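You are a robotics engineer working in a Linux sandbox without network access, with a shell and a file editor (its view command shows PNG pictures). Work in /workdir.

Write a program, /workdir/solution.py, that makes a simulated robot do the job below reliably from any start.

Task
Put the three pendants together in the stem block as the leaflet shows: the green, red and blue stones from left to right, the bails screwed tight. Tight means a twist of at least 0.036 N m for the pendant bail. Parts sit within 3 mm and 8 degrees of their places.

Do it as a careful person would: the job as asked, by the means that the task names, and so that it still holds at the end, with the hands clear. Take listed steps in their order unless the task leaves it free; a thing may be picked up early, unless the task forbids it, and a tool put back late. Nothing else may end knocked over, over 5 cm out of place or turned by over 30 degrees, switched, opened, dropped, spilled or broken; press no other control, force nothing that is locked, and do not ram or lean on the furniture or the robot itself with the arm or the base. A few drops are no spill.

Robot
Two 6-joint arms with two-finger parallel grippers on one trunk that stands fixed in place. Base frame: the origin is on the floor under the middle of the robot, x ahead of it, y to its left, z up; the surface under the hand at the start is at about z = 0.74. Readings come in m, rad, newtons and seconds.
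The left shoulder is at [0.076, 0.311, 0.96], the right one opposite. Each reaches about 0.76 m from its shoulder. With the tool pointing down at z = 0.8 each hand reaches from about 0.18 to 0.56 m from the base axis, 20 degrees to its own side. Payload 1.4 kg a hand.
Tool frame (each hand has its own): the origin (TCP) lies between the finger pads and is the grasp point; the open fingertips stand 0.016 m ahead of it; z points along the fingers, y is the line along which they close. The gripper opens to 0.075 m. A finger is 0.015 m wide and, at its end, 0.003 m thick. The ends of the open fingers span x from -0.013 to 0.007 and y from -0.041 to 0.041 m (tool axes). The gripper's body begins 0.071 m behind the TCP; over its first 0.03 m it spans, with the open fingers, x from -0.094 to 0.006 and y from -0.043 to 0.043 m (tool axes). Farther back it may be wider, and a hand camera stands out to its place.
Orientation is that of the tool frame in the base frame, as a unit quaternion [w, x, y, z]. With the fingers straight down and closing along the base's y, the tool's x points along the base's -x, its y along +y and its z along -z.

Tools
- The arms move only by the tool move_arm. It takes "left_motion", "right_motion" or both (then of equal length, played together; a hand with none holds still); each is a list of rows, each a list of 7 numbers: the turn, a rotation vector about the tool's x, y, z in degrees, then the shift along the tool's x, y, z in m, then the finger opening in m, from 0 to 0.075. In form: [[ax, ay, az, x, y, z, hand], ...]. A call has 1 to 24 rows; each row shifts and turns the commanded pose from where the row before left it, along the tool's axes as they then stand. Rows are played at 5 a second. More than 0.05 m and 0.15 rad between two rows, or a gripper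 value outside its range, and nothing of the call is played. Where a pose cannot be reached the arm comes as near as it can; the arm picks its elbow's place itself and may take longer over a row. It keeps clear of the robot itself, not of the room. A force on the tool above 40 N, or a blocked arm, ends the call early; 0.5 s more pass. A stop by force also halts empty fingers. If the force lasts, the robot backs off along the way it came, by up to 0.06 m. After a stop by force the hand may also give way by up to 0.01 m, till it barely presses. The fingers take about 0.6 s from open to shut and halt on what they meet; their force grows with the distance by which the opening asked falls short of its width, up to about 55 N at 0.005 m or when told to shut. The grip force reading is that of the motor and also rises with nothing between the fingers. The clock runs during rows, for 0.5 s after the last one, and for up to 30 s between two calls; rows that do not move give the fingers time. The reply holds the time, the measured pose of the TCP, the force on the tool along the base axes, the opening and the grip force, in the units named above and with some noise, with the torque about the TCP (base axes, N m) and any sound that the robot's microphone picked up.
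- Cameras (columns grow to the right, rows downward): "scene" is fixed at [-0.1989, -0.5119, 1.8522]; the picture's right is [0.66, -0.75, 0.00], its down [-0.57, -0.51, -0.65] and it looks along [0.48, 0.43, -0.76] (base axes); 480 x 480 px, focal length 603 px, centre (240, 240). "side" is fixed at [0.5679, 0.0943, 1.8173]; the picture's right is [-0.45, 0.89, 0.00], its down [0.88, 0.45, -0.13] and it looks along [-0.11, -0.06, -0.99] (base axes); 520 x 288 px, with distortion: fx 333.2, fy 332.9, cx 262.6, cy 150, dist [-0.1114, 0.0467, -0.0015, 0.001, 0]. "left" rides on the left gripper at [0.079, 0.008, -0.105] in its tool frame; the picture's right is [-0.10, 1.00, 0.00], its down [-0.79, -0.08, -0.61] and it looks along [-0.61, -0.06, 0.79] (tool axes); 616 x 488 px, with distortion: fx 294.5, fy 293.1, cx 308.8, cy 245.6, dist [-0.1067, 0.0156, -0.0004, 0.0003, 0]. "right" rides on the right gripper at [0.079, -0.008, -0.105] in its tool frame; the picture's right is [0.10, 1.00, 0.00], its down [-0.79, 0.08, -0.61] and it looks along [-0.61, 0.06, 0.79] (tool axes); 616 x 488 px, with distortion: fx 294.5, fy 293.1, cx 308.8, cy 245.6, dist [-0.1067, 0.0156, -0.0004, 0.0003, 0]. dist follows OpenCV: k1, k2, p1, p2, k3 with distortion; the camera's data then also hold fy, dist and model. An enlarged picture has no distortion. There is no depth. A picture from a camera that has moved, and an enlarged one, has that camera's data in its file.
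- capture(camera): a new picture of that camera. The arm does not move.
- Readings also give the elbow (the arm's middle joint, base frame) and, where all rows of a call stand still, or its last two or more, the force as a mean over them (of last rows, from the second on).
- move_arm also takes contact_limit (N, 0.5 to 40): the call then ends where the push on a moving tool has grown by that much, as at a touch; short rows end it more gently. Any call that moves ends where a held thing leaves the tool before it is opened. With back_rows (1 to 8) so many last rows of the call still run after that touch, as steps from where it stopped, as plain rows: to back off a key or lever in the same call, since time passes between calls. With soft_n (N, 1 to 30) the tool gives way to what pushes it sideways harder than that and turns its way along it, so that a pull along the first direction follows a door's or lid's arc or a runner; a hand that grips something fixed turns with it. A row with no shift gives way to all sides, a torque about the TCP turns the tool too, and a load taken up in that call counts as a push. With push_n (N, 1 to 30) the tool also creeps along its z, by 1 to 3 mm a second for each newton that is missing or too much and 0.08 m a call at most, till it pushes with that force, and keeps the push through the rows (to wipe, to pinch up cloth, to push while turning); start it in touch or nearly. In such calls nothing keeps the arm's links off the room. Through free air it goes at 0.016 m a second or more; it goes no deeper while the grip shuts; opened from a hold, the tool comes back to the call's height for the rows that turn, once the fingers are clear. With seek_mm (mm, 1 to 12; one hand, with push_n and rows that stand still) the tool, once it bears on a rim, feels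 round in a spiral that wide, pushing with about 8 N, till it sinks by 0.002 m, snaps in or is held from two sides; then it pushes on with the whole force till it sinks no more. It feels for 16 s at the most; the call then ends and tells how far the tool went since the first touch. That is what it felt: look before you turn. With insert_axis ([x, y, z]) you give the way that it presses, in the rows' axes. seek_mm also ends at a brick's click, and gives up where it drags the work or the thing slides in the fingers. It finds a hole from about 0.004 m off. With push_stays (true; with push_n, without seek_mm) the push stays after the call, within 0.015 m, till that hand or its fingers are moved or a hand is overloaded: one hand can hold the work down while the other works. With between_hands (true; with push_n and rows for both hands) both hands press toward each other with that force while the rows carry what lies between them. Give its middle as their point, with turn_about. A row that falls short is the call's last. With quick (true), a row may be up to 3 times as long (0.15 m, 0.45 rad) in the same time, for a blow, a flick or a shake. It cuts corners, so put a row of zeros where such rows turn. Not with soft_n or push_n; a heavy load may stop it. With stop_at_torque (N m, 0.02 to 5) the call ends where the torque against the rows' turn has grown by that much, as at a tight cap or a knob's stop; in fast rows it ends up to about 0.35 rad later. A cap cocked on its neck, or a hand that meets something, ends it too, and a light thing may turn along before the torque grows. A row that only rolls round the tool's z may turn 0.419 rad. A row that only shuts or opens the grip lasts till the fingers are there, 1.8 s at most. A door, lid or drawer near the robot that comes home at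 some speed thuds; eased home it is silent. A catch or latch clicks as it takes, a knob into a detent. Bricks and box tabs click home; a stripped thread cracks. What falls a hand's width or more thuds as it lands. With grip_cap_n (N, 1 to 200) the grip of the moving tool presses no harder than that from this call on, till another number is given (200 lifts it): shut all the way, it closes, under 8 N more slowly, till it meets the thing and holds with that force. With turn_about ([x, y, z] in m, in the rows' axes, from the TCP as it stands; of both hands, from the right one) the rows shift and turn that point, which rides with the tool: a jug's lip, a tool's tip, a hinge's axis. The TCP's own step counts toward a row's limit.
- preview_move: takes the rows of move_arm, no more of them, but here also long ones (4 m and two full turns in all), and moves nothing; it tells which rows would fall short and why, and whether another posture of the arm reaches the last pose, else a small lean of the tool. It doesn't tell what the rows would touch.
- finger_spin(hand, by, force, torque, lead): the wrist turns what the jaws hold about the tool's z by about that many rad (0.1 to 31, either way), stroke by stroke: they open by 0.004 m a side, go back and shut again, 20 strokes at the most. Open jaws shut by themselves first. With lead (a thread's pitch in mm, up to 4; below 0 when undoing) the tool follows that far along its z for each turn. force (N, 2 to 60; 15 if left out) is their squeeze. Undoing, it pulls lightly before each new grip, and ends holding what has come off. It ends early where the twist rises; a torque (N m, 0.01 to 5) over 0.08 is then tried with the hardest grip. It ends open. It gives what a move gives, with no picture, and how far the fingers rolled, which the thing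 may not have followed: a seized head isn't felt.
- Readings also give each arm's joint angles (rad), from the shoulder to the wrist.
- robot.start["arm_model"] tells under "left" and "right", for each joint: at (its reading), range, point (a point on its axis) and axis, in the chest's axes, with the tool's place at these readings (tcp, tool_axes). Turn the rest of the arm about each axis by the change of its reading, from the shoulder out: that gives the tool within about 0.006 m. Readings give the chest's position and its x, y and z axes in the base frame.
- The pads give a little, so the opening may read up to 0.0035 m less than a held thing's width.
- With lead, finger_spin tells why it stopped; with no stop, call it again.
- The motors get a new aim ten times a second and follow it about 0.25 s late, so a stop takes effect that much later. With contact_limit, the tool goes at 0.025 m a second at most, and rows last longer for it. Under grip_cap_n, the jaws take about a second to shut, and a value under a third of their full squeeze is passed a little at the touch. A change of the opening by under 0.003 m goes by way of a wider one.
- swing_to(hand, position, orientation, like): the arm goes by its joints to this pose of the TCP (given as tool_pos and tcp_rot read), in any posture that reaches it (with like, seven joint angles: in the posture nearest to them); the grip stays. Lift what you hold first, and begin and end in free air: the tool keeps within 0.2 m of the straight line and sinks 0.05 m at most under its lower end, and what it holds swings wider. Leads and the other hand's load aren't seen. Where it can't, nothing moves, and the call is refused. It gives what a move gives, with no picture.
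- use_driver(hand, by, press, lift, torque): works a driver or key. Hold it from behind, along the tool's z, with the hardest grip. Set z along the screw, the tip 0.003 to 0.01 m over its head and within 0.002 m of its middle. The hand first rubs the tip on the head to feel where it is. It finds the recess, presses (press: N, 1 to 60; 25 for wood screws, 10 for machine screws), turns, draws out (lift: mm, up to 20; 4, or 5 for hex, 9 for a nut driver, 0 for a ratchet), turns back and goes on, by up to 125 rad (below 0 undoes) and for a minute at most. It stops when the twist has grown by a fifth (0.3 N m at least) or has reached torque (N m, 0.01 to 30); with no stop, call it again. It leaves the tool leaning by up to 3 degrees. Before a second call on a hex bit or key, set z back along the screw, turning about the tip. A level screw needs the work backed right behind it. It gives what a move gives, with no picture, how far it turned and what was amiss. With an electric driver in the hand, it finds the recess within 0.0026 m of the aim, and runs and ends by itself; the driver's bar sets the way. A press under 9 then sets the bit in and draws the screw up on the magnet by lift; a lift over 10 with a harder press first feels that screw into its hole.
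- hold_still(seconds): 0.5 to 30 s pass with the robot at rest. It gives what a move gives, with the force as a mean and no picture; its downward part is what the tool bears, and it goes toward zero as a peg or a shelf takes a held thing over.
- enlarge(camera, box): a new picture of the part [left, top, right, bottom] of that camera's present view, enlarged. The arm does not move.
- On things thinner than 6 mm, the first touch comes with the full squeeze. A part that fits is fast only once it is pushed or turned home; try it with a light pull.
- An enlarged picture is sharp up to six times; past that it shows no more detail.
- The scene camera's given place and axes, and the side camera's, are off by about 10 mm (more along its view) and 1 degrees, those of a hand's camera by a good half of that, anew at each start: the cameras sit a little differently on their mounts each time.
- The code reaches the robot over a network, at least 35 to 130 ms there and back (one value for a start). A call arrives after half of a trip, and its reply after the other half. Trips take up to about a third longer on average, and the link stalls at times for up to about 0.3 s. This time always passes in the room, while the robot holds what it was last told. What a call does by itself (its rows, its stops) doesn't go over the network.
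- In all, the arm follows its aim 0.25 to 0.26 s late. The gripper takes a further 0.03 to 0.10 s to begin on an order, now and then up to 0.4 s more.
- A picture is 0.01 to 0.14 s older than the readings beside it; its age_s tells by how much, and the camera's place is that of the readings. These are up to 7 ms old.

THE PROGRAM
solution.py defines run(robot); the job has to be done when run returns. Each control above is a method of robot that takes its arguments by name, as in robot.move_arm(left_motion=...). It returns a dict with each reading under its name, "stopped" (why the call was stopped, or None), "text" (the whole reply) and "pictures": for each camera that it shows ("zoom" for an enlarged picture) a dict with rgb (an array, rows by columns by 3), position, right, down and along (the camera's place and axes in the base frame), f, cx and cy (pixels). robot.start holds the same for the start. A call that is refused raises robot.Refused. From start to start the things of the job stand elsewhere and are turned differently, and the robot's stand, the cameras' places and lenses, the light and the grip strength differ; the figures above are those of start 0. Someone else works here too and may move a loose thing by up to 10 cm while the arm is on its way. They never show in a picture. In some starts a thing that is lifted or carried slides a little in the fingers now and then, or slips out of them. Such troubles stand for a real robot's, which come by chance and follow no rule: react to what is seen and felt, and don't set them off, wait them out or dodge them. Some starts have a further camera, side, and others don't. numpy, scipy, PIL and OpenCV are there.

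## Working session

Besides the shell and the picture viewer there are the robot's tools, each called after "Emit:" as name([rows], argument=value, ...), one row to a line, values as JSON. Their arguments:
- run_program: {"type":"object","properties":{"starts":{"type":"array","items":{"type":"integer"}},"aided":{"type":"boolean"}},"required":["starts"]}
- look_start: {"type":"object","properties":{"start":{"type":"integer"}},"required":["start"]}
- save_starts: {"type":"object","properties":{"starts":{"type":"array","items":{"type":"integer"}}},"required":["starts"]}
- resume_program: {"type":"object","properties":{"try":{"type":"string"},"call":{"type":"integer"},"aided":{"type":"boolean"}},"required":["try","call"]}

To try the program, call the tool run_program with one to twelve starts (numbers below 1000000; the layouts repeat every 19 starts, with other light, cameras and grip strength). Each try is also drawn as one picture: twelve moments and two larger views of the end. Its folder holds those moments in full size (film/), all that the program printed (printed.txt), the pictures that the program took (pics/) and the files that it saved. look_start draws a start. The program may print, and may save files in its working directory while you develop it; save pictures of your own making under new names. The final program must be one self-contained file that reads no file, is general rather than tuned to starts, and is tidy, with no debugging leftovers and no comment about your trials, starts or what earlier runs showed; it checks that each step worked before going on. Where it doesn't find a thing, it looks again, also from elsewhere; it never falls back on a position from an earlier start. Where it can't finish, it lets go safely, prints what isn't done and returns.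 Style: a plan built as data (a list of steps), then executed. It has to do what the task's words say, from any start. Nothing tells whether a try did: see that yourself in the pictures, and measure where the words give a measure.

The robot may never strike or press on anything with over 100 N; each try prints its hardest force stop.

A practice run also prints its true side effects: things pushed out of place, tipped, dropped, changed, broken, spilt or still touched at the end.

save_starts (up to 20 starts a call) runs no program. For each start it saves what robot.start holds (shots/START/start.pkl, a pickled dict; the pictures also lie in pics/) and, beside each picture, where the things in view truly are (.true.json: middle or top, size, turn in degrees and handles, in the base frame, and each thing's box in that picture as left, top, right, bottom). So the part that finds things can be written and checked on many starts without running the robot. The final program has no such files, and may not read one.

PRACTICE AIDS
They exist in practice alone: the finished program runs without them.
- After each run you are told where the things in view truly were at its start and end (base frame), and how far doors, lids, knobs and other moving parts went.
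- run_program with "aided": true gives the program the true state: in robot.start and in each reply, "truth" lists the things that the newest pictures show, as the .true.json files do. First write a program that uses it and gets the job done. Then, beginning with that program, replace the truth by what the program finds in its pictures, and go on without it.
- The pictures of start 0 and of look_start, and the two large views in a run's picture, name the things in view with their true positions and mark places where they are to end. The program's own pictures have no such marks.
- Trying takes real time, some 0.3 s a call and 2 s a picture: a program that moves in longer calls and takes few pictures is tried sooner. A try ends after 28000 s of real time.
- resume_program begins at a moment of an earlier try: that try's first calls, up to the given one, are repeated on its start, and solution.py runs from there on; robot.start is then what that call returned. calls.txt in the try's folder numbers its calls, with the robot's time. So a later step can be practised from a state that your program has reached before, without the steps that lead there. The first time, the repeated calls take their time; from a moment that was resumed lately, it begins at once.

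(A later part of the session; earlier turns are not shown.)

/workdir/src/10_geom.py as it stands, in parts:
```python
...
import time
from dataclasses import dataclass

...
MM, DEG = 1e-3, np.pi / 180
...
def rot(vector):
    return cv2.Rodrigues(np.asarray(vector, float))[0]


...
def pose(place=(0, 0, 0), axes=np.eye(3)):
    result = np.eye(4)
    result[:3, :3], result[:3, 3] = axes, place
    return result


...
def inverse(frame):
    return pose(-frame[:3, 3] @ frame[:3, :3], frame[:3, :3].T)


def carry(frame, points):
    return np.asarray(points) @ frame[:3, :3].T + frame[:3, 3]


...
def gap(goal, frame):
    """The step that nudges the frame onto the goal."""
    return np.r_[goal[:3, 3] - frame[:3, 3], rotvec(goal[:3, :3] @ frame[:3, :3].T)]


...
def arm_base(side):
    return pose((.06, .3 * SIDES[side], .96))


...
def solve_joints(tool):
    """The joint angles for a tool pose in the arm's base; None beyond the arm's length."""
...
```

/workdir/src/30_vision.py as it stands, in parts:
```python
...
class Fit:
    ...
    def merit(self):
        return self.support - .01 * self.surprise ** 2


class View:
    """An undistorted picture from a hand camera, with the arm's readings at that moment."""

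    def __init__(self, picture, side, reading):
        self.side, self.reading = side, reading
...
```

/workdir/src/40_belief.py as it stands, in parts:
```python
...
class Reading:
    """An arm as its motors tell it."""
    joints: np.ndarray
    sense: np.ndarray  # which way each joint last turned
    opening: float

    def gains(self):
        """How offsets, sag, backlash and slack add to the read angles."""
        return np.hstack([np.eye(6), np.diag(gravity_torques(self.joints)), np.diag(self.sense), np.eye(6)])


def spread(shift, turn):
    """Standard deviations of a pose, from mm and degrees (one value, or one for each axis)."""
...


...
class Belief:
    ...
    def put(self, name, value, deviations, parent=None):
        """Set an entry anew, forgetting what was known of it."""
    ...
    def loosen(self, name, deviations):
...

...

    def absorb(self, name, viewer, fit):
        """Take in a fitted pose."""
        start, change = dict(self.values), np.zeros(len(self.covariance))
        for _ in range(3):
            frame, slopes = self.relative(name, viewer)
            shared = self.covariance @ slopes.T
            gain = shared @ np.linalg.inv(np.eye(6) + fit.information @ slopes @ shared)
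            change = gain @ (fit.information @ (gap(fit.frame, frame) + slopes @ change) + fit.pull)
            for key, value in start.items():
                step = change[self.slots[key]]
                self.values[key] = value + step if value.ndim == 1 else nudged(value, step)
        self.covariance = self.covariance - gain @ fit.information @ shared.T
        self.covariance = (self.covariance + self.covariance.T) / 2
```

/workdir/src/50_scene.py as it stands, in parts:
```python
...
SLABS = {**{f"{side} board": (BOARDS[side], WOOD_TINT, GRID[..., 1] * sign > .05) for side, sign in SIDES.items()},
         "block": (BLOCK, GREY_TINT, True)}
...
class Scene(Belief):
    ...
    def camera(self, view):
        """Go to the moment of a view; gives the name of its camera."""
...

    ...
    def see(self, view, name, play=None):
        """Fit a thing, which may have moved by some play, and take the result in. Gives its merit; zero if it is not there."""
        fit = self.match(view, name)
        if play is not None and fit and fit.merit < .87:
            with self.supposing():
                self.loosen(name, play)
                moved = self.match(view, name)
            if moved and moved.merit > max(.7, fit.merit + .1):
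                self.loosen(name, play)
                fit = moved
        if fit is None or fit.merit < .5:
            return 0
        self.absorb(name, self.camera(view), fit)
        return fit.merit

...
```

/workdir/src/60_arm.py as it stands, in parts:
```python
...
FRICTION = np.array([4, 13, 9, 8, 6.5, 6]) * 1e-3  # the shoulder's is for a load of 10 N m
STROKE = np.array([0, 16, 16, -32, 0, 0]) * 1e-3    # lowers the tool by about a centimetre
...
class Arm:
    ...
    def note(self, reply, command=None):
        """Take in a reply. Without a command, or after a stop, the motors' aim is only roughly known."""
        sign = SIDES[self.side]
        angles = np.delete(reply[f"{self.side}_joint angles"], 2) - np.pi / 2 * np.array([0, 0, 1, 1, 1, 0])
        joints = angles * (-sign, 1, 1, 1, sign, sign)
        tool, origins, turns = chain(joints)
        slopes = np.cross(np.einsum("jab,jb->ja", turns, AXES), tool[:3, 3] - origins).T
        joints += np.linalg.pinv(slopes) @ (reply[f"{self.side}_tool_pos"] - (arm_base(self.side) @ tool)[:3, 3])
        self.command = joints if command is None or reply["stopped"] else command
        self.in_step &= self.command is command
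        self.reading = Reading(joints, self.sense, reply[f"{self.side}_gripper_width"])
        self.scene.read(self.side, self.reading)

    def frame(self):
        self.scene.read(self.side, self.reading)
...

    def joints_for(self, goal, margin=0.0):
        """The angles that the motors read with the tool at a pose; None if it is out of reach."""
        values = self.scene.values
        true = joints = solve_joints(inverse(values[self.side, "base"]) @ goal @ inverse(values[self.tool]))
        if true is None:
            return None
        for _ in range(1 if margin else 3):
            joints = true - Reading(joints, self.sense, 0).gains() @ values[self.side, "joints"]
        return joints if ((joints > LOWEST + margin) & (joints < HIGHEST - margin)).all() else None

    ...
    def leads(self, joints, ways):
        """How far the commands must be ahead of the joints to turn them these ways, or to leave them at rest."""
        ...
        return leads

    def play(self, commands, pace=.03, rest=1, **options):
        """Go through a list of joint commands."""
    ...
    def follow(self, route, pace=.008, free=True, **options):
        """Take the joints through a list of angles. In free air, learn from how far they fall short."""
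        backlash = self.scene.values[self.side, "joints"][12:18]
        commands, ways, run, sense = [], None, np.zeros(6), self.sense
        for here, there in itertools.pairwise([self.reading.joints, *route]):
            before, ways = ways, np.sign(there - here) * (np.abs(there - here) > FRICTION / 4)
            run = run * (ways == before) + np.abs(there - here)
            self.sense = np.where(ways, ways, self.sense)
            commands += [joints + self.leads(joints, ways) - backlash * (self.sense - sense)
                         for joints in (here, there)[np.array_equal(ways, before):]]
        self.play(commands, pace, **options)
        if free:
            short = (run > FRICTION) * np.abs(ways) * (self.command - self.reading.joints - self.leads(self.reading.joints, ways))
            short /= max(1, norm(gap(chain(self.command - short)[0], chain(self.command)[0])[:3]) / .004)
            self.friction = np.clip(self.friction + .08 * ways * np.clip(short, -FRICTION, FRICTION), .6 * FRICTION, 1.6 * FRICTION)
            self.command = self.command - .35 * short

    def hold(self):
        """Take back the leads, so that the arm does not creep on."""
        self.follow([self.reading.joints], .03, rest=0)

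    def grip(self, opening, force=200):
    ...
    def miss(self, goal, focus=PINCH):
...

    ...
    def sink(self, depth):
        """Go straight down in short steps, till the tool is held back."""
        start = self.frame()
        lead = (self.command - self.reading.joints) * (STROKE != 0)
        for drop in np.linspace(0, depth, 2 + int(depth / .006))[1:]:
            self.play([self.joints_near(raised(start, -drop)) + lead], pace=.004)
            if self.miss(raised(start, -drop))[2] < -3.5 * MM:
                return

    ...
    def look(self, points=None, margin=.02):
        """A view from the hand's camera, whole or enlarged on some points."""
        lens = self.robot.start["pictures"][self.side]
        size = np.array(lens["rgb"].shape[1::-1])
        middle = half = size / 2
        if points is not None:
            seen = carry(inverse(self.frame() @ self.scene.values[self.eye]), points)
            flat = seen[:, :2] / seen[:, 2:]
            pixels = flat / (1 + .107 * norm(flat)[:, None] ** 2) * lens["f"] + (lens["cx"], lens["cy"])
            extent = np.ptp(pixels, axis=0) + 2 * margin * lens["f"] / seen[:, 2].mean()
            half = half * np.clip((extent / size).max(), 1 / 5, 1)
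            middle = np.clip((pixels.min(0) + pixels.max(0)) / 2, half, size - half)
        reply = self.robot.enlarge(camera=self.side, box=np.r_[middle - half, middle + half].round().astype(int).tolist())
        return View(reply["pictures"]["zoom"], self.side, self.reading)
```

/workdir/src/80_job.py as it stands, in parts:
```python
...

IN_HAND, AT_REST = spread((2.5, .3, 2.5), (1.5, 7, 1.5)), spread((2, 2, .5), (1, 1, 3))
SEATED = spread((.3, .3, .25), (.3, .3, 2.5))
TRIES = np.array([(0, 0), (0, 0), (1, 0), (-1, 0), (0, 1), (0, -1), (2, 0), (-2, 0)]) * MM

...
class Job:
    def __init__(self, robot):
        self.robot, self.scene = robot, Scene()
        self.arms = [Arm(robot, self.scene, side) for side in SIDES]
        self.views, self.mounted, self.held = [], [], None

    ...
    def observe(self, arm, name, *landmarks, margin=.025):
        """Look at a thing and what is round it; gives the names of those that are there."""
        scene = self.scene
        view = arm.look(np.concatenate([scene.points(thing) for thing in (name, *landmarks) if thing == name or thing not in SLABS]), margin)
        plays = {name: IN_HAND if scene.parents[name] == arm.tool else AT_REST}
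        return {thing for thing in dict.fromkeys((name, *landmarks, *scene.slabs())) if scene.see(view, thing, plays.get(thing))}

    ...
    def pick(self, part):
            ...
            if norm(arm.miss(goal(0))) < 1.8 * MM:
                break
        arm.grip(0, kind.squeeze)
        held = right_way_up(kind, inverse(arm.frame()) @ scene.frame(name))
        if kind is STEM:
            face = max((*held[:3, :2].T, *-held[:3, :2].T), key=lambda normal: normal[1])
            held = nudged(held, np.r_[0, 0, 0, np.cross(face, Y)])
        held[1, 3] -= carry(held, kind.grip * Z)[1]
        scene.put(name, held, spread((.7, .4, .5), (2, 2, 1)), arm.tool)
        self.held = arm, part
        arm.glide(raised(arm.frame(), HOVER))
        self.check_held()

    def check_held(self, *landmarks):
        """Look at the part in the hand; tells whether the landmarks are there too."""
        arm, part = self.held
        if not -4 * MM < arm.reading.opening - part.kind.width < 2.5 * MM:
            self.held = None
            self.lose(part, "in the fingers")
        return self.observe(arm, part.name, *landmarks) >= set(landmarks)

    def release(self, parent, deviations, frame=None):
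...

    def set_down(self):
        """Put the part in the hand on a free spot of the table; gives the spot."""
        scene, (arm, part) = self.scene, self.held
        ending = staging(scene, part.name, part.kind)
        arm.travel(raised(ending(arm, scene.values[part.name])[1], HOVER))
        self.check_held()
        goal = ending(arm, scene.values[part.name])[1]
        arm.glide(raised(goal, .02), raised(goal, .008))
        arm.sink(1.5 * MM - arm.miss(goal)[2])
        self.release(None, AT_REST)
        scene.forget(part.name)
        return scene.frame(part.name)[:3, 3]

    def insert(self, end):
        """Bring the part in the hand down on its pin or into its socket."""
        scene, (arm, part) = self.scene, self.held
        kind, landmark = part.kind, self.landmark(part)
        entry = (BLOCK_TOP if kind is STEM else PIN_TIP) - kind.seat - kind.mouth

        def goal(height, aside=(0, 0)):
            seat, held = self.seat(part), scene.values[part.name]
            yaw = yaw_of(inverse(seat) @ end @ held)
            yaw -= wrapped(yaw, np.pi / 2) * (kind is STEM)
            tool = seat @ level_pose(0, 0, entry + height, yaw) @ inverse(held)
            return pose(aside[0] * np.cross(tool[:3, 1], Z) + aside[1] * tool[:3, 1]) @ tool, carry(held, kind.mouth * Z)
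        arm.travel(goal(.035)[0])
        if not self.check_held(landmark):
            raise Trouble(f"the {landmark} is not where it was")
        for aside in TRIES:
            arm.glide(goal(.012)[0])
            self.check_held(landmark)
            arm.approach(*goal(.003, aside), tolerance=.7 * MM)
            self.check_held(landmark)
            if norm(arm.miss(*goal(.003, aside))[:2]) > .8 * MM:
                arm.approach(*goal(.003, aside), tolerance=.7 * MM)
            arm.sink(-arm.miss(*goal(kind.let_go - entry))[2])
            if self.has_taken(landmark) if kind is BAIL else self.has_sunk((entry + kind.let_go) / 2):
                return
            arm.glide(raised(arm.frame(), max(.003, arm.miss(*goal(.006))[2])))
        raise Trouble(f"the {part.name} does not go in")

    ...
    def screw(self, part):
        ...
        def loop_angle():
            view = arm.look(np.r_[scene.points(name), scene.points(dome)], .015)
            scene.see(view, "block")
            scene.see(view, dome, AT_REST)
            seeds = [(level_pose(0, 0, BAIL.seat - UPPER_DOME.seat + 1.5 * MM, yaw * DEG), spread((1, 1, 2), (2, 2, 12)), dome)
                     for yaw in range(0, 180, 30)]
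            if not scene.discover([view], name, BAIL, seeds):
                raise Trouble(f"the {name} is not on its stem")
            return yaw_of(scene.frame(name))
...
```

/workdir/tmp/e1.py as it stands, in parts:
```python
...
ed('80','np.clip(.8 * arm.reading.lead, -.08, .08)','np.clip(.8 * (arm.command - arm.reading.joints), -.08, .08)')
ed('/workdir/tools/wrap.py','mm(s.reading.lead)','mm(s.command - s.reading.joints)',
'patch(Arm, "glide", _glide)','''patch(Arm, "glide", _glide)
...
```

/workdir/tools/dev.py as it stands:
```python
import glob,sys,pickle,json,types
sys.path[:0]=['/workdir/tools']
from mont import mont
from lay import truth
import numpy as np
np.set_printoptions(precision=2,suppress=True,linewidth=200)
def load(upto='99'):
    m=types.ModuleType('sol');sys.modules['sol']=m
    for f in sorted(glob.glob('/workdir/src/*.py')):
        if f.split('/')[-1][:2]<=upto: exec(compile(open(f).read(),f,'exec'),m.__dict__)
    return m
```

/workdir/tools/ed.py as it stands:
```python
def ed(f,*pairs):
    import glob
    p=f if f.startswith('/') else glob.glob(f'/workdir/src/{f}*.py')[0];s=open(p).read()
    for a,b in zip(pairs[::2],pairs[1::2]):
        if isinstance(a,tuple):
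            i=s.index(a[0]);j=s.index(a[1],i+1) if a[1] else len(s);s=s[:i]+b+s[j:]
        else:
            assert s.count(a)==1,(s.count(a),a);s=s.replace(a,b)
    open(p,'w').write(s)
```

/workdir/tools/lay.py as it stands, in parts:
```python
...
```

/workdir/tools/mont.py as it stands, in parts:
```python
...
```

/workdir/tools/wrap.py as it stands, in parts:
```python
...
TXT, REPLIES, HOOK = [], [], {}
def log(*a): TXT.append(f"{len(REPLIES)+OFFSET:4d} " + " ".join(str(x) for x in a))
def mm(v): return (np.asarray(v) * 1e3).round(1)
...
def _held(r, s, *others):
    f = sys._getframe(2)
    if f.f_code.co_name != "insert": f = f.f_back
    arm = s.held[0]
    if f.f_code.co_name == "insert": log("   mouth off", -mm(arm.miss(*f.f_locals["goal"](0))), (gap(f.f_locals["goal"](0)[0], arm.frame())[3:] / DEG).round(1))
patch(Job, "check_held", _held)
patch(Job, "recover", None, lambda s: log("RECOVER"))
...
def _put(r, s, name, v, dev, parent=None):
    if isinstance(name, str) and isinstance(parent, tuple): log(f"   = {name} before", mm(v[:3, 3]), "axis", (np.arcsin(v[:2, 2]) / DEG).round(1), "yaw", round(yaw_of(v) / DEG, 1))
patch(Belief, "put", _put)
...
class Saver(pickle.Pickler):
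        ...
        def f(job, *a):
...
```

Emit:
run_program(starts=[101,102])

```text
start 101: the program ran to its end; ended at 735 s after 516 calls; force stops 0; side effects: none; picture: runs/023_start101/film.png
truly, at the start (base frame, m): stem block middle [0.556, -0.009, 0.75], turned 119.0 degrees; pendant stem middle [0.602, 0.335, 0.774], turned -89.0 degrees; pierced dome middle [0.537, 0.334, 0.765], turned -89.0 degrees; green stone bead middle [0.395, 0.341, 0.746], turned 152.0 degrees; pierced dome middle [0.57, -0.18, 0.767], turned -90.0 degrees; pendant stem middle [0.603, 0.265, 0.774], turned -89.0 degrees; pierced dome middle [0.538, 0.264, 0.765], turned -89.0 degrees; red stone bead middle [0.451, 0.009, 0.746], turned 162.0 degrees; pierced dome middle [0.57, -0.25, 0.767], turned -90.0 degrees; pendant stem middle [0.605, 0.195, 0.774], turned -89.0 degrees; pierced dome middle [0.54, 0.194, 0.765], turned -89.0 degrees; blue stone bead middle [0.452, 0.366, 0.755], turned 62.0 degrees; pierced dome middle [0.57, -0.32, 0.767], turned -90.0 degrees; pendant bail middle [0.422, -0.175, 0.752], turned 63.0 degrees; pendant bail middle [0.416, -0.278, 0.752], turned -34.0 degrees; pendant bail middle [0.567, -0.385, 0.752], turned 96.0 degrees
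truly, at the end (base frame, m): stem block middle [0.556, -0.009, 0.75], turned 119.0 degrees; pendant stem middle [0.602, 0.335, 0.774], turned -89.0 degrees; pierced dome middle [0.537, 0.334, 0.765], turned -89.0 degrees; green stone bead middle [0.395, 0.341, 0.746], turned 152.0 degrees; pierced dome middle [0.57, -0.18, 0.767], turned -90.0 degrees; pendant stem middle [0.603, 0.265, 0.774], turned -89.0 degrees; pierced dome middle [0.538, 0.264, 0.765], turned -89.0 degrees; red stone bead middle [0.451, 0.009, 0.746], turned 162.0 degrees; pierced dome middle [0.57, -0.25, 0.767], turned -90.0 degrees; pendant stem middle [0.605, 0.195, 0.774], turned -89.0 degrees; pierced dome middle [0.54, 0.194, 0.765], turned -89.0 degrees; blue stone bead middle [0.452, 0.366, 0.755], turned 62.0 degrees; pierced dome middle [0.57, -0.32, 0.767], turned -90.0 degrees; pendant bail middle [0.422, -0.175, 0.752], turned 63.0 degrees; pendant bail middle [0.416, -0.278, 0.752], turned -34.0 degrees; pendant bail middle [0.567, -0.385, 0.752], turned 96.0 degrees

start 102: the program ran to its end; ended at 794 s after 518 calls; force stops 0; side effects: none; picture: runs/023_start102/film.png
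truly, at the start (base frame, m): stem block middle [0.434, 0.024, 0.75], turned 23.0 degrees; pendant stem middle [0.612, 0.356, 0.774], turned -95.0 degrees; pierced dome middle [0.548, 0.361, 0.765], turned -95.0 degrees; green stone bead middle [0.473, -0.056, 0.746], turned 101.0 degrees; pierced dome middle [0.58, -0.179, 0.767], turned -87.0 degrees; pendant stem middle [0.607, 0.286, 0.774], turned -95.0 degrees; pierced dome middle [0.542, 0.292, 0.765], turned -95.0 degrees; red stone bead middle [0.543, -0.032, 0.746], turned 162.0 degrees; pierced dome middle [0.583, -0.249, 0.767], turned -87.0 degrees; pendant stem middle [0.601, 0.217, 0.774], turned -95.0 degrees; pierced dome middle [0.536, 0.222, 0.765], turned -95.0 degrees; blue stone bead middle [0.606, 0.126, 0.746], turned 110.0 degrees; pierced dome middle [0.586, -0.319, 0.767], turned -87.0 degrees; pendant bail middle [0.394, -0.219, 0.752], turned 116.0 degrees; pendant bail middle [0.516, -0.253, 0.761], turned -129.0 degrees; pendant bail middle [0.474, -0.287, 0.761], turned -52.0 degrees
truly, at the end (base frame, m): stem block middle [0.434, 0.024, 0.75], turned 23.0 degrees; pendant stem middle [0.612, 0.356, 0.774], turned -95.0 degrees; pierced dome middle [0.548, 0.361, 0.765], turned -95.0 degrees; green stone bead middle [0.473, -0.056, 0.746], turned 101.0 degrees; pierced dome middle [0.58, -0.179, 0.767], turned -87.0 degrees; pendant stem middle [0.607, 0.286, 0.774], turned -95.0 degrees; pierced dome middle [0.542, 0.292, 0.765], turned -95.0 degrees; red stone bead middle [0.543, -0.032, 0.746], turned 162.0 degrees; pierced dome middle [0.583, -0.249, 0.767], turned -87.0 degrees; pendant stem middle [0.601, 0.217, 0.774], turned -95.0 degrees; pierced dome middle [0.536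, 0.222, 0.765], turned -95.0 degrees; blue stone bead middle [0.606, 0.126, 0.746], turned 110.0 degrees; pierced dome middle [0.586, -0.319, 0.767], turned -87.0 degrees; pendant bail middle [0.394, -0.219, 0.752], turned 116.0 degrees; pendant bail middle [0.516, -0.253, 0.761], turned -129.0 degrees; pendant bail middle [0.474, -0.287, 0.761], turned -52.0 degrees
```

```bash
cd /workdir; cat > tmp/xa_an.py <<'EOF'
import sys;sys.path.insert(0,'/workdir/tools')
from dev import *
from collections import defaultdict
D=defaultdict(list);B=defaultdict(list)
for run in sys.argv[1:]:
    OUT,BL=pickle.load(open(f'/workdir/runs/{run}/x.pkl','rb'))
    for side,x,y,t,k,v in OUT: D[k,x,y,t].append(v*1e3)
    for side,j,s,st,v,l in BL: B[j,run,side,st].append(s*v[0 if j==3 else 1]*1e3)
for k in sorted(D): v=np.array(D[k]);print(k,len(v),'mean',v.mean(0),'sd',v.std(0),'max',np.abs(v).max(0))
for k in sorted({k[:3] for k in B}): print(k,[np.mean(B[(*k,s)]).round(2).item() for s in range(4) if (*k,s) in B])
EOF
python tmp/xa_an.py 023_start101 023_start102; grep friction runs/023*/log.txt | cut -d: -f2
```

```text
('glidedown', 0.305, -0.07, 0) 4 mean [-0.13 -0.35 -0.42] sd [0.26 0.63 0.8 ] max [0.43 0.98 1.64]
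('glidedown', 0.305, -0.07, 25) 4 mean [ 0.13 -0.29 -1.07] sd [0.7  0.67 0.45] max [1.23 1.12 1.52]
('glidedown', 0.305, 0.07, -10) 4 mean [-0.08  0.07  0.26] sd [0.7  0.59 0.7 ] max [1.08 0.95 1.08]
('glidedown', 0.6, 0.28, 22) 4 mean [ 0.21  0.28 -0.46] sd [0.59 0.99 3.4 ] max [1.09 1.45 6.18]
('glideup', 0.305, -0.07, 0) 20 mean [ 0.08 -0.19 -0.3 ] sd [1.21 0.58 2.38] max [3.08 1.99 6.  ]
('glideup', 0.305, -0.07, 25) 20 mean [ 0.03 -0.28  0.42] sd [0.93 0.65 0.83] max [2.17 1.67 1.84]
('glideup', 0.305, 0.07, -10) 20 mean [-0.31 -0.05 -0.65] sd [0.85 0.77 0.97] max [2.11 1.84 2.59]
('glideup', 0.6, 0.28, 22) 20 mean [-0.19 -0.09  0.19] sd [1.23 0.72 2.82] max [3.27 1.64 6.36]
('hold', 0.305, -0.07, 0) 24 mean [ 0.41 -0.04 -0.64] sd [0.73 0.46 0.48] max [1.45 0.96 1.78]
('hold', 0.305, -0.07, 25) 24 mean [-0.   -0.13 -0.27] sd [0.28 0.37 0.23] max [0.82 0.73 0.79]
('hold', 0.305, 0.07, -10) 24 mean [ 0.19 -0.15 -0.3 ] sd [0.3  0.37 0.27] max [1.26 0.8  0.87]
('hold', 0.6, 0.28, 22) 24 mean [ 0.34 -0.13 -0.72] sd [0.46 0.55 0.58] max [1.08 1.44 2.46]
('sinkdrift', 0.305, -0.07, 0) 24 mean [ 0.13 -0.17  0.53] sd [0.87 0.5  0.98] max [2.18 1.1  2.75]
('sinkdrift', 0.305, -0.07, 25) 24 mean [ 0.13 -0.13  0.29] sd [0.63 0.4  0.66] max [1.12 0.81 1.67]
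('sinkdrift', 0.305, 0.07, -10) 24 mean [ 0.09 -0.07  0.23] sd [0.46 0.38 0.43] max [1.18 0.84 1.2 ]
('sinkdrift', 0.6, 0.28, 22) 24 mean [ 0.44 -0.26  0.69] sd [0.81 0.53 1.33] max [2.49 1.59 2.87]
('stroke0', 0.305, -0.07, 0) 24 mean [ 0.02 -0.32  0.36] sd [0.91 0.87 0.94] max [2.26 2.06 1.93]
('stroke0', 0.305, -0.07, 25) 24 mean [ 0.01 -0.46 -0.04] sd [0.81 0.8  0.81] max [1.66 2.15 1.75]
('stroke0', 0.305, 0.07, -10) 24 mean [ 0.13 -0.05  0.27] sd [0.65 0.67 0.63] max [1.46 1.34 1.83]
('stroke0', 0.6, 0.28, 22) 24 mean [ 0.46 -0.48  0.49] sd [1.35 1.14 1.53] max [3.66 2.83 4.14]
('stroke1', 0.305, -0.07, 0) 24 mean [-0.09 -0.28  0.08] sd [0.71 0.77 1.03] max [1.49 1.77 1.92]
('stroke1', 0.305, -0.07, 25) 24 mean [ 0.09 -0.43 -0.15] sd [0.88 0.64 0.73] max [2.06 1.72 1.5 ]
('stroke1', 0.305, 0.07, -10) 24 mean [ 0.1  -0.16 -0.01] sd [0.61 0.62 0.64] max [1.08 1.38 2.01]
('stroke1', 0.6, 0.28, 22) 24 mean [-0.28 -0.47 -0.46] sd [0.7  1.01 1.58] max [1.65 2.05 3.25]
('travel', 0.305, -0.07, 0) 4 mean [0.87 0.08 1.83] sd [1.1  0.83 1.12] max [2.07 1.35 2.93]
('travel', 0.305, -0.07, 25) 4 mean [ 1.01 -0.79  0.95] sd [0.6  1.59 0.27] max [1.46 3.52 1.36]
('travel', 0.305, 0.07, -10) 4 mean [-0.43  0.04  0.11] sd [0.87 0.42 1.04] max [1.32 0.56 1.7 ]
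('travel', 0.6, 0.28, 22) 4 mean [-0.67  0.69  1.66] sd [0.41 1.16 1.18] max [1.13 1.86 3.58]
(0, '023_start101', 'left') [0.97, 0.31, 0.33, 0.14]
(0, '023_start101', 'right') [0.84, 0.56, 0.34, 0.57]
(0, '023_start102', 'left') [1.08, 0.82, 0.4, 0.24]
(0, '023_start102', 'right') [1.16, 0.74, 0.56, 0.32]
(3, '023_start101', 'left') [-0.13, -0.13, 0.01]
(3, '023_start101', 'right') [0.02, -0.15, 0.09]
(3, '023_start102', 'left') [-0.23, -0.16, 0.09]
(3, '023_start102', 'right') [-0.18, 0.28, -0.05]
(4, '023_start101', 'left') [0.57, 0.22, -0.07, -0.18]
(4, '023_start101', 'right') [-0.07, -0.37, -0.46, -0.0]
(4, '023_start102', 'left') [0.36, 0.14, -0.18, -0.02]
(4, '023_start102', 'right') [0.37, 0.3, 0.04, 0.28]
 105 friction [ 3.7 14.   5.4  4.8  6.7  5.9]
 137 friction [ 3.4 13.6  6.   4.8  6.7  5.9]
 170 friction [ 4.  12.1  7.5  6.2  6.6  6.1]
 203 friction [ 4.2 12.3  9.6  8.   7.1  5.9]
 327 friction [ 3.8 15.3  8.5  8.   6.7  5.8]
 359 friction [ 4.2 14.4  6.5  6.2  6.7  5.8]
 392 friction [ 3.9 14.1  5.4  4.9  6.7  5.9]
 425 friction [ 3.5 14.3  6.2  7.7  6.7  5.5]
 106 friction [ 4.5 11.7  9.5  8.3  6.9  5.8]
 138 friction [ 4.4 12.4  8.3  6.6  6.9  5.6]
 171 friction [ 4.4 11.7  7.   6.4  7.   5.5]
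 204 friction [ 4.4 12.4  9.3  8.8  7.   5.7]
 329 friction [ 4.5 12.2  9.1  7.5  6.5  6.5]
 361 friction [ 4.5 12.9  9.2  6.9  6.5  6.6]
 394 friction [ 4.5 12.4  8.5  6.7  6.7  6.5]
 427 friction [ 4.8 12.1 10.3  9.2  7.1  6.6]
```

```bash
cd /workdir && cat > tmp/xa2.py <<'EOF'
import sys;sys.path.insert(0,'/workdir/tools')
from dev import *
m=load('20')
from scipy.spatial.transform import Rotation as Ro
start,R=pickle.load(open('/workdir/runs/023_start102/log.pkl','rb'))
C=None;q0=None
for n,(name,k,r) in enumerate(R[:104],1):
    if name=='swing_to' and k['hand']=='left':
        C=m.inverse(m.arm_base('left'))@m.pose(k['position'],Ro.from_quat(np.array(k['orientation'])[[1,2,3,0]]).as_matrix())
    elif 'left_motion' in k and C is not None:
        for row in k['left_motion']: C=C@m.pose(row[3:6],m.rot(np.array(row[:3])*m.DEG))
        if n>73:
            a=(np.delete(r['left_joint angles'],2)-np.pi/2*np.array([0,0,1,1,1,0]))*(-1,1,1,1,1,1);c=m.solve_joints(C)
            if q0 is None or n<77: q0=a;p0=np.array(r['left_tool_pos'])
            print(n,r['t'],len(k['left_motion']),'cmd',((c-q0)*1e3).round(0),'q',((a-q0)*1e3).round(0),((np.array(r['left_tool_pos'])-p0)@m.rot(q0[0]*m.Z)*1e3).round(1))
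EOF
python tmp/xa2.py
```

```text
76 84.0 24 cmd [-2.  5. -7. 11.  8. -8.] q [0. 0. 0. 0. 0. 0.] [0. 0. 0.]
77 85.9 6 cmd [  1.  28.  54. -73.   1.  -2.] q [  2.  15.  45. -65.  -1.   0.] [ -1.1   0.9 -17.5]
78 87.7 6 cmd [  11.   41.   77. -109.   -1.   -1.] q [   9.   28.   70. -101.   -3.   -2.] [ -1.7   3.8 -27.9]
79 90.2 9 cmd [   7.   40.   78. -111.   -2.   -4.] q [   9.   26.   75. -107.   -3.   -2.] [ -2.6   3.  -28.3]
80 93.0 3 cmd [  11.   48.   86. -127.   -3.   -3.] q [  11.   35.   80. -122.   -3.   -2.] [ -1.8   3.7 -33.6]
81 93.8 1 cmd [  13.   34.   77. -120.   -3.   -3.] q [  11.   35.   80. -120.   -1.   -2.] [ -1.9   4.  -33.2]
82 95.5 5 cmd [ -3.   0.  34. -55.   8.  -2.] q [  4.   9.  45. -65.   0.  -2.] [ -0.6   2.2 -15.6]
83 97.5 7 cmd [  -4.   48.   66. -108.    1.   -3.] q [   0.   36.   59. -103.   -1.   -4.] [  0.7   0.4 -29.3]
84 100.0 9 cmd [  -3.   48.   64. -106.   -1.   -5.] q [   0.   36.   57. -100.   -1.   -5.] [  0.8   0.4 -28.5]
85 102.8 3 cmd [   0.   56.   72. -122.   -1.   -6.] q [   2.   43.   68. -117.   -1.   -5.] [  0.6   1.  -34. ]
86 103.6 1 cmd [   2.   43.   65. -116.   -1.   -6.] q [   4.   43.   66. -115.   -1.   -5.] [  0.6   1.8 -33.5]
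87 105.3 5 cmd [ -5.   2.  34. -55.   8.   4.] q [ -2.   9.  56. -75.   0.  -5.] [ -1.5   0.3 -17.2]
88 107.1 6 cmd [   8.   43.   73. -110.    1.   -7.] q [   4.   29.   70. -105.    0.   -5.] [ -1.4   2.3 -28.7]
89 109.6 9 cmd [   8.   45.   68. -106.    1.   -7.] q [   7.   33.   63. -101.    0.   -5.] [ -0.8   2.9 -28.5]
90 112.4 3 cmd [   7.   53.   77. -122.    0.   -6.] q [   5.   42.   71. -117.    0.   -5.] [ -0.6   2.9 -33.8]
91 113.2 1 cmd [   7.   43.   65. -113.    1.   -7.] q [   5.   40.   71. -117.    0.   -5.] [ -0.6   2.9 -33.5]
92 114.9 5 cmd [ -5.   5.  30. -52.   1.   4.] q [  0.  17.  45. -63.   0.   0.] [ -1.8   0.6 -17.9]
93 117.0 7 cmd [  -0.   45.   70. -102.    1.   -1.] q [   0.   29.   71. -103.    0.    0.] [ -2.3   0.8 -28.7]
94 119.4 9 cmd [  -0.   43.   72. -105.    1.   -2.] q [   0.   28.   73. -107.    0.   -2.] [ -2.2   0.9 -28.6]
95 122.2 3 cmd [   1.   51.   81. -121.    1.   -4.] q [   2.   35.   80. -120.    0.   -2.] [ -2.3   1.5 -33.4]
96 123.0 1 cmd [   3.   37.   72. -113.    1.   -4.] q [   4.   35.   80. -119.    0.   -2.] [ -2.6   2.  -33. ]
97 124.5 4 cmd [ -5.   5.  28. -50.   1.   4.] q [  0.  17.  45. -66.   0.  -2.] [ -1.    0.6 -17.7]
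98 126.6 7 cmd [   6.   48.   64. -100.    0.   -3.] q [   5.   31.   64. -100.   -1.   -4.] [ -1.3   2.3 -28.1]
99 129.0 9 cmd [   6.   48.   64. -100.   -0.   -6.] q [  5.  38.  57. -94.  -1.  -5.] [ -0.6   2.5 -28.6]
100 131.8 3 cmd [   6.   56.   72. -116.   -0.   -7.] q [   5.   45.   66. -112.   -1.   -5.] [ -0.5   2.5 -33.7]
101 132.6 1 cmd [   6.   45.   60. -107.   -0.   -7.] q [   5.   45.   66. -110.    0.   -5.] [ -0.9   2.6 -33.4]
102 134.2 5 cmd [ -6.   4.  30. -52.   1.   5.] q [  0.  15.  43. -65.   0.  -2.] [ -1.1   0.6 -17.1]
103 136.3 7 cmd [   1.   44.   70. -104.    1.   -3.] q [   4.   33.   66. -101.   -1.   -4.] [ -1.5   1.5 -28.9]
104 138.7 9 cmd [   1.   44.   70. -103.   -1.   -5.] q [  4.  33.  63. -98.  -1.  -5.] [ -1.    1.6 -28.4]
```

```bash
cd /workdir && tools/lg 022_start101 150 184 "board:|glide|sink"; tools/lg 022_start116 160 196 "board:|glide|sink"; python tools/replay.py 022_start101 163 166 168 174 181 257 w=620
```

```text
 150 fit block: sup 0.79 sur 2.1 d [1.6 1. 1.2] [0.2 -0.1 -0.6] 
 150 fit block: sup 0.93 sur 1.2 d [1.4 1.2 0.7] [0.7 0.1 -0.7] 
 150 = block in None [325.9 31.2 740.2] axis [0.1 -0.5] yaw -90.7
 150 STEP 3 fit the left stem t 198.8
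 152 travel r [250. -420. 950.] tilt 0 miss [1.1 -2.3 0.5] w 70.2
 153 travel l [598.7 333.9 821.] tilt 15 miss [1.5 -0.3 1.3] w 26.2
 154 fit left stem: sup 0.81 sur 1.7 d [1.6 -0.1 1.1] [0.4 -0.1 0.1] 
 154 fit left stem: sup 0.81 sur 1.1 d [2.1 -0.2 0.6] [0.4 0.2 0.3] 
 154 = left stem in left board [-70. 66.2 34.2] axis [0.4 0.1] yaw 0.2
 156 fit left stem: sup 0.77 sur 1.3 d [0.1 0.2 -0.4] [-0.1 -0.5 -0.1] 
 156 fit left stem: sup 0.83 sur 1.5 d [0.4 0.2 -0.8] [-0.5 -1. -0.6] 
 156 = left stem in left board [-70. 66.3 34.2] axis [0.3 -0.4] yaw 0.1
 159 fit left stem: sup 0.85 sur 0.8 d [0.1 -0.1 -0.1] [-0.1 -0. -0.2] 
 159 fit left stem: sup 0.84 sur 1.3 d [-0.6 -0. 0.8] [-0.6 0.6 0.4] 
 159 = left stem in left board [-70.1 66.5 34.] axis [0.2 -0.4] yaw -0.1
 161 grip l (0, 40) -> 11.0 35.2
 161 = left stem before [-0.5 -0. 7.9] axis [-14. -0.] yaw -90.0
 163 fit left stem: sup 0.96 sur 1.8 d [0.1 -0.1 -0.4] [-0. -1.1 -1.6] 
 163 = left stem in ('left', 'tool') [-0.4 -0.2 8.2] axis [-12.9 0.1] yaw -88.5
 165 travel l [324.7 100.5 828.8] tilt 13 miss [2.4 0.5 0.] w 11.0
 166 fit left stem: sup 0.85 sur 1.7 d [-0. 0. 0.] [0. 0.1 -0.4] 
 166 fit left stem: sup 1.00 sur 1.3 d [2. -0. -1.3] [0.7 4. 0.8] 
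 166 fit block: sup 0.96 sur 2.4 d [-0.1 -2.1 0.3] [-0.4 -0. 0.] 
 166 = left stem in ('left', 'tool') [-2.1 -0.2 10.] axis [-16.9 -0.6] yaw -89.1
 166 mouth off [-2. 1.2 33.9] [-1. -4. -0.5]
 168 fit left stem: sup 1.00 sur 0.9 d [0.3 -0. -0.3] [0. 0.4 0.3] 
 168 fit block: sup 0.98 sur 1.4 d [0.3 -0.1 -0.2] [-0.1 -0.1 0.] 
 168 = left stem in ('left', 'tool') [-2.3 -0.3 10.3] axis [-17.3 -0.6] yaw -89.3
 168 mouth off [-3. 0.9 9.7] [-0.5 -1.1 -0.3]
 174 fit left stem: sup 1.00 sur 1.0 d [0.3 -0. -0.2] [0. 0.3 0.3] 
 174 fit block: sup 0.98 sur 1.2 d [0.6 -0.4 0.3] [-0.1 -0.1 0.] 
 174 = left stem in ('left', 'tool') [-2.6 -0.3 10.6] axis [-17.6 -0.6] yaw -89.6
 174 mouth off [0.7 0.5 3.] [-0.5 -0.7 -0.2]
 181 fit left stem: sup 1.00 sur 1.2 d [0.5 -0. -0.4] [0. 0.5 0.2] 
 181 fit block: sup 0.91 sur 0.6 d [0.2 0.1 0.1] [-0. 0. 0.] 
 181 = left stem in ('left', 'tool') [-2.9 -0.3 11.1] axis [-18. -0.7] yaw -89.8
 181 mouth off [0.3 0.5 -3.] [-0.4 -0.9 0.2]
 184 fit left stem: sup 1.00 sur 0.5 d [-0.1 0. 0.1] [-0. -0. 0.] 
 184 fit block: sup 0.99 sur 1.3 d [0.2 0.2 0.2] [0. -0.1 -0.] 
 184 = left stem in ('left', 'tool') [-2.9 -0.3 11.] axis [-18. -0.6] yaw -89.8
 184 mouth off [0.4 1.3 10.3] [-0.2 -0.3 -0.2]
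 160 fit left stem: sup 0.95 sur 2.0 d [0.1 0.8 -0.2] [0. 0.1 0.2] 
 160 = left stem in left board [-70.1 66.3 34.] axis [0.1 0.4] yaw -0.4
 167 fit left stem: sup 0.93 sur 0.9 d [0. -0.6 -0.2] [-0. 0.1 -0.1] 
 167 = left stem in left board [-70. 66.3 34.] axis [0.1 0.5] yaw -0.5
 174 fit left stem: sup 0.88 sur 1.5 d [-0.1 1. -0.3] [0. 0.1 0.2] 
 174 fit left stem: sup 0.83 sur 1.0 d [-1. 1.1 0.5] [-0.3 -0. 0.6] 
 174 = left stem in left board [-70.1 66.4 34.] axis [0.1 0.5] yaw -0.4
 176 grip l (0, 40) -> 11.2 33.5
 176 = left stem before [0.8 0. 12.2] axis [-13.4 0.] yaw -90.0
 178 fit left stem: sup 0.88 sur 3.7 d [1.6 -0.1 0.7] [0.9 -5.3 -0.2] 
 178 fit left stem: sup 0.97 sur 1.4 d [2.7 -0.2 1.5] [1.2 -0.1 -0.7] 
 178 = left stem in ('left', 'tool') [-2.2 -0.2 11.3] axis [-13.3 -1.2] yaw -89.0
 180 travel l [335.1 48.6 830.5] tilt 13 miss [-0.4 -2.2 0.1] w 11.2
 181 fit left stem: sup 0.94 sur 0.8 d [0.4 -0. -0.3] [0. 0.2 -0.2] 
 181 fit block: sup 0.99 sur 1.2 d [0.8 0.6 0.1] [0. -0. -0.] 
 181 = left stem in ('left', 'tool') [-2.5 -0.2 11.7] axis [-13.5 -1.2] yaw -88.9
 181 mouth off [-0.5 1.6 34.6] [-0.1 -0.4 0.]
 183 fit left stem: sup 0.92 sur 0.6 d [0.1 -0. -0.1] [-0. 0. 0.1] 
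 183 fit block: sup 1.00 sur 0.5 d [-0.2 -0.1 -0.1] [0. -0. -0.] 
 183 = left stem in ('left', 'tool') [-2.5 -0.2 11.8] axis [-13.5 -1.2] yaw -89.0
 183 mouth off [-1.3 0.7 12.4] [-0.1 -0.1 0.]
 187 fit left stem: sup 0.85 sur 0.8 d [0. 0. -0.] [-0. 0. 0.1] 
 187 fit left stem: sup 1.00 sur 0.6 d [-0.8 0.1 1.2] [-0.2 1. 0.5] 
 187 fit block: sup 0.96 sur 1.6 d [0.6 0.5 -0.] [0. -0. 0.1] 
 187 = left stem in ('left', 'tool') [-2. -0.2 10.5] axis [-14.5 -1.] yaw -89.5
 187 mouth off [-1.8 -0. 3.8] [0.1 -0.9 -0.3]
 195 fit left stem: sup 1.00 sur 1.4 d [-0.8 0.1 0.6] [-0.2 -0.7 -0.1] 
 195 fit block: sup 0.98 sur 1.3 d [-0.2 -0. -0.3] [0.1 -0. -0.1] 
 195 = left stem in ('left', 'tool') [-1.4 -0.1 9.7] axis [-13.8 -0.8] yaw -89.5
 195 mouth off [1. -0.8 -2.6] [0.5 0.4 -0.1]
```

View /workdir/tmp/m.png

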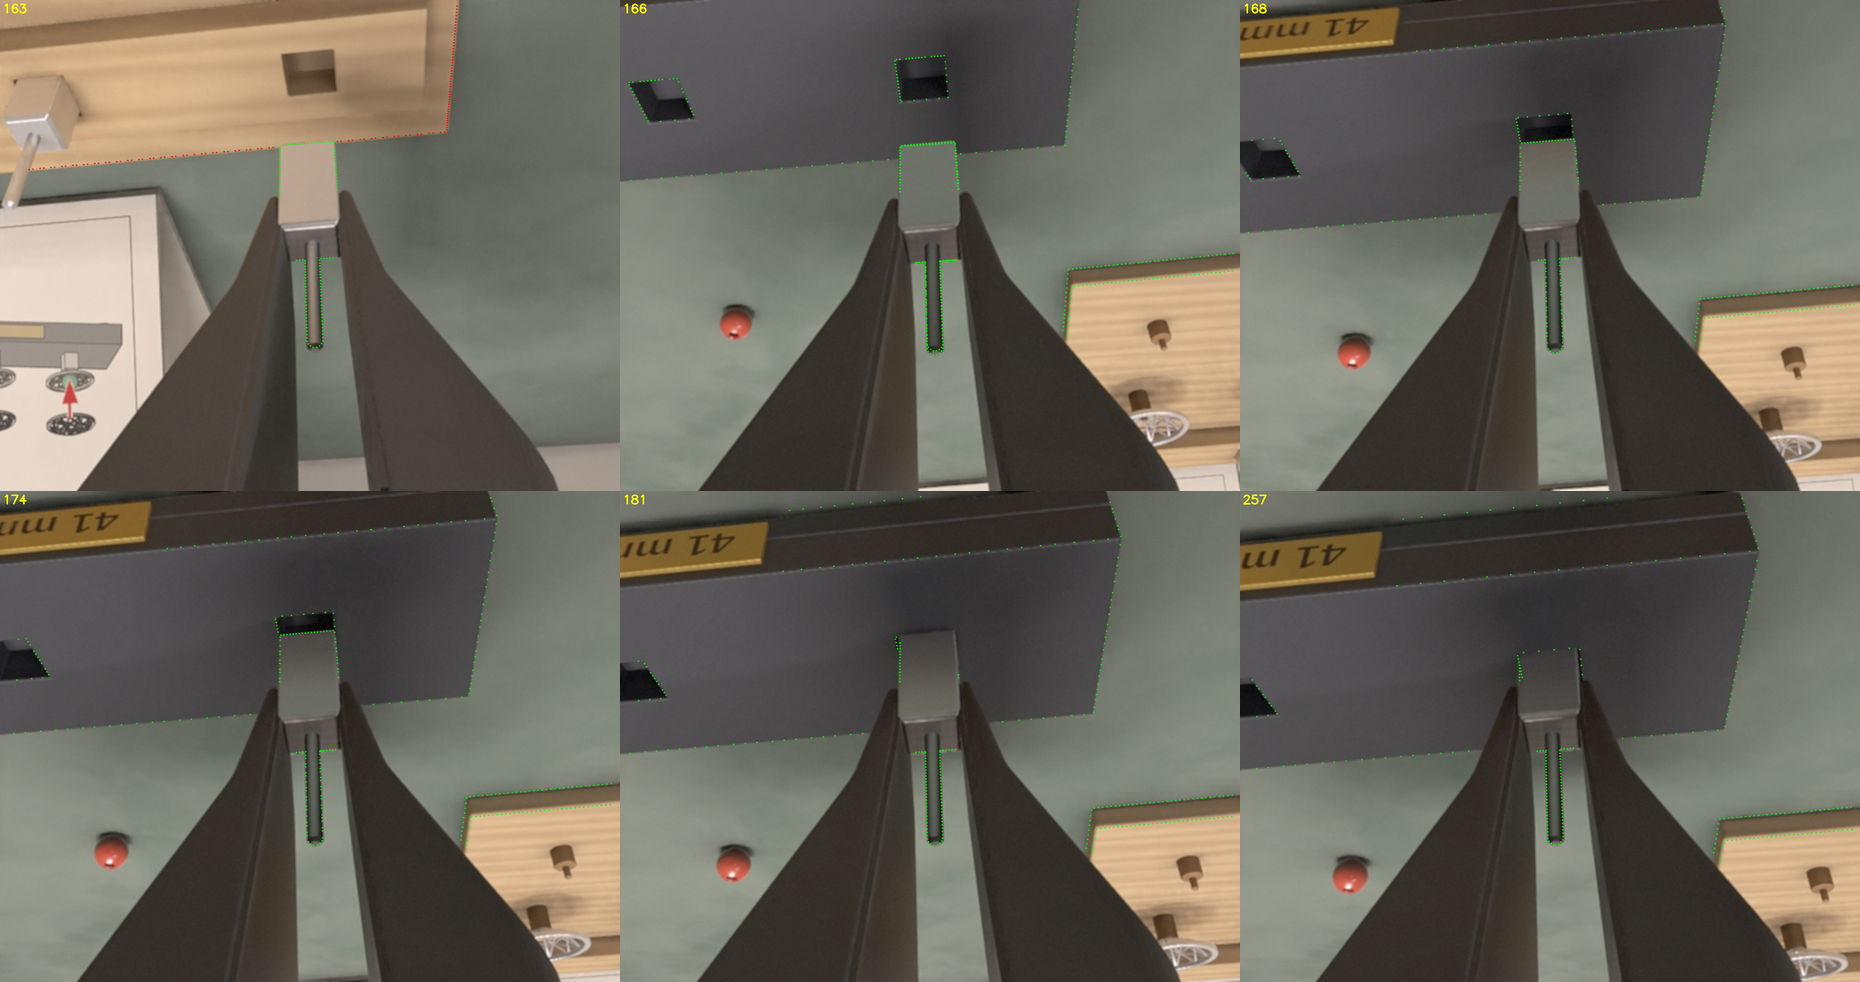

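```bash
cd /workdir && cat > tmp/e3.py <<'EOF'
import sys;sys.path.insert(0,'/workdir/tools')
from ed import ed
ed('30','''        return self.support - .01 * self.surprise ** 2
''','''        return self.support - .01 * self.surprise ** 2

    def differs(self, other):
        """Whether two outlines lie farther apart than sheen and blur account for."""
        step = gap(self.frame, other.frame)
        return step @ self.information @ step > 400
''')
ed('40','''    sense: np.ndarray  # which way each joint last turned
''','''    sense: np.ndarray  # which way each joint has just turned, from -1 to 1
''','''    def absorb(self, name, viewer, fit):
        """Take in a fitted pose."""
''','''    def absorb(self, name, viewer, fit, weight=1.0):
        """Take in a fitted pose."""
        information, pull = weight * fit.information, weight * fit.pull
''','np.eye(6) + fit.information @','np.eye(6) + information @','(fit.information @ (gap(fit.frame, frame) + slopes @ change) + fit.pull)','(information @ (gap(fit.frame, frame) + slopes @ change) + pull)','gain @ fit.information @ shared.T','gain @ information @ shared.T')
ed('50','''                self.loosen(name, play)
                fit = moved
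''','''                self.loosen(name, play * moved.differs(fit))
                fit = moved
''','self.absorb(name, self.camera(view), fit)','self.absorb(name, self.camera(view), fit, 1 if name in SLABS else .1)')
ed('60','Reading(joints, self.sense, reply[','Reading(joints, np.zeros(6), reply[','Reading(joints, self.sense, 0)','Reading(joints, np.zeros(6), 0)',
('        backlash = self.scene.values','        self.play(commands, pace'),'''        commands, ways, run, self.sense = [], None, np.zeros(6), .6 * self.sense
        for here, there in itertools.pairwise([self.reading.joints, *route]):
            before, ways = ways, np.sign(there - here) * (np.abs(there - here) > FRICTION / 4)
            run = run * (ways == before) + np.abs(there - here)
            self.sense = np.clip(self.sense + (there - here) / .008, -1, 1)
            commands += [joints + self.leads(joints, ways) for joints in (here, there)[np.array_equal(ways, before):]]
''',
'''    def hold(self):
        """Take back the leads, so that the arm does not creep on."""
        self.follow([self.reading.joints], .03, rest=0)
''','''    def eased(self):
        """The present leads, cut down so that the joints do not creep on."""
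        joints = self.reading.joints
        return np.clip(self.command - joints, self.leads(joints, -.4), self.leads(joints, .4))

    def hold(self):
        self.play([self.reading.joints + self.eased()], rest=1)
''',
'        lead = (self.command - self.reading.joints) * (STROKE != 0)\n','        lead = np.where(STROKE, self.command - self.reading.joints, self.eased())\n',
'self.side, self.reading)\n\n    def frame','self.side, self.reading)\n\n    def frame',
'return View(reply["pictures"]["zoom"], self.side, self.reading)','return View(reply["pictures"]["zoom"], self.side, replace(self.reading, sense=self.sense))')
ed('10','from dataclasses import dataclass','from dataclasses import dataclass, replace')
ed('80','IN_HAND, AT_REST = spread((2.5, .3, 2.5), (1.5, 7, 1.5)), spread((2, 2, .5), (1, 1, 3))\nSEATED = spread((.3, .3, .25), (.3, .3, 2.5))\n',
'GRASPED, SLID = spread((.7, .4, .5), (2, 3, 1)), spread((2, .3, 3), (1.5, 7, 1.5))\nSEATED, SHIFTED = spread((.3, .3, .25), (.5, .5, 2.5)), spread((2, 2, .5), (3, 3, 3))\n',
'IN_HAND if scene.parents[name] == arm.tool else AT_REST','SLID if scene.parents[name] == arm.tool else SHIFTED',
'self.release(None, AT_REST)','self.release(None, SHIFTED)','scene.see(view, dome, AT_REST)','scene.see(view, dome, SHIFTED)',
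'self.views, self.mounted, self.held = [], [], None','self.views, self.mounted = [], []\n        self.held = self.grasped = None  # the arm and the part in its hand, and the part\'s pose in that hand',
'''        scene.put(name, held, spread((.7, .4, .5), (2, 2, 1)), arm.tool)
        self.held = arm, part
''','''        scene.put(name, held, GRASPED, arm.tool)
        self.held, self.grasped = (arm, part), held
''','tells whether the landmarks are there too','tells whether one of the landmarks shows too',
'        return self.observe(arm, part.name, *landmarks) >= set(landmarks)\n',
'''        self.scene.put(part.name, self.grasped, GRASPED, arm.tool)
        return bool(self.observe(arm, part.name, *landmarks) & set(landmarks))
''','if not self.check_held(landmark):','if not self.check_held(landmark, "block"):')
ed('/workdir/tools/wrap.py','if isinstance(name, str) and isinstance(parent, tuple):','if isinstance(name, str) and isinstance(parent, tuple) and sys._getframe(2).f_code.co_name == "pick":',
'''    if f.f_code.co_name == "insert": log("   mouth off", -mm(arm.miss(*f.f_locals["goal"](0))), (gap(f.f_locals["goal"](0)[0], arm.frame())[3:] / DEG).round(1))
''','''    if f.f_code.co_name == "insert": log("   mouth off", -mm(arm.miss(*f.f_locals["goal"](0))), (gap(f.f_locals["goal"](0)[0], arm.frame())[3:] / DEG).round(1), *true_error(s))
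def true_error(s):
    T = REPLIES[-1][2].get("truth")
    if not T: return ()
    T = T if isinstance(T, list) else T.get("things", T)
    part = s.held[1]; p = s.scene.frame(part.name)[:3, 3]; b = carry(s.scene.frame("block"), .01 * Z)
    own = [np.array(t["middle"]) for t in T if part.name.split()[-1] in t["name"] and "block" not in t["name"]]; blk = [np.array(t["middle"]) for t in T if "block" in t["name"]]
    if not own or not blk: return ()
    return "true-believed", mm(min((o - blk[0] - (p - b) for o in own), key=norm))
''')
EOF
python tmp/e3.py; ls shots/0/pics; head -c 900 shots/0/pics/*scene.true.json; grep -l "truth" runs/*/log.pkl | head
```

```text
000_left.json
000_left.png
000_left.true.json
000_right.json
000_right.png
000_right.true.json
000_scene.json
000_scene.png
000_scene.true.json
000_side.json
000_side.png
000_side.true.json
{"time_s": 0.0, "things": [{"name": "stem block", "centre": [0.436, 0.025, 0.75], "size": [0.22, 0.055, 0.02], "yaw": 36.0, "tilt": 0, "foot_top_z": [0.74, 0.76], "box": [257, 273, 266, 284]}, {"name": "pendant stem", "centre": [0.584, 0.328, 0.774], "size": [0.012, 0.012, 0.05], "yaw": -82.0, "tilt": 0, "foot_top_z": [0.749, 0.799], "box": [199, 169, 205, 183]}, {"name": "pierced dome", "centre": [0.519, 0.319, 0.765], "size": [0.04, 0.04, 0.009], "yaw": -82.0, "tilt": 180, "foot_top_z": [0.761, 0.77], "box": [179, 187, 195, 199]}, {"name": "green stone bead", "centre": [0.45, 0.3, 0.755], "size": [0.013, 0.013, 0.013], "yaw": 54.0, "tilt": 2, "foot_top_z": [0.749, 0.762]}, {"name": "pierced dome", "centre": [0.577, -0.156, 0.767], "size": [0.04, 0.04, 0.009], "yaw": -92.0, "tilt": 0, "foot_top_z": [0.762, 0.771], "box": [345, 271, 364, 286]}, {"name": "pendant stem", "centre": [0.594, 
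```

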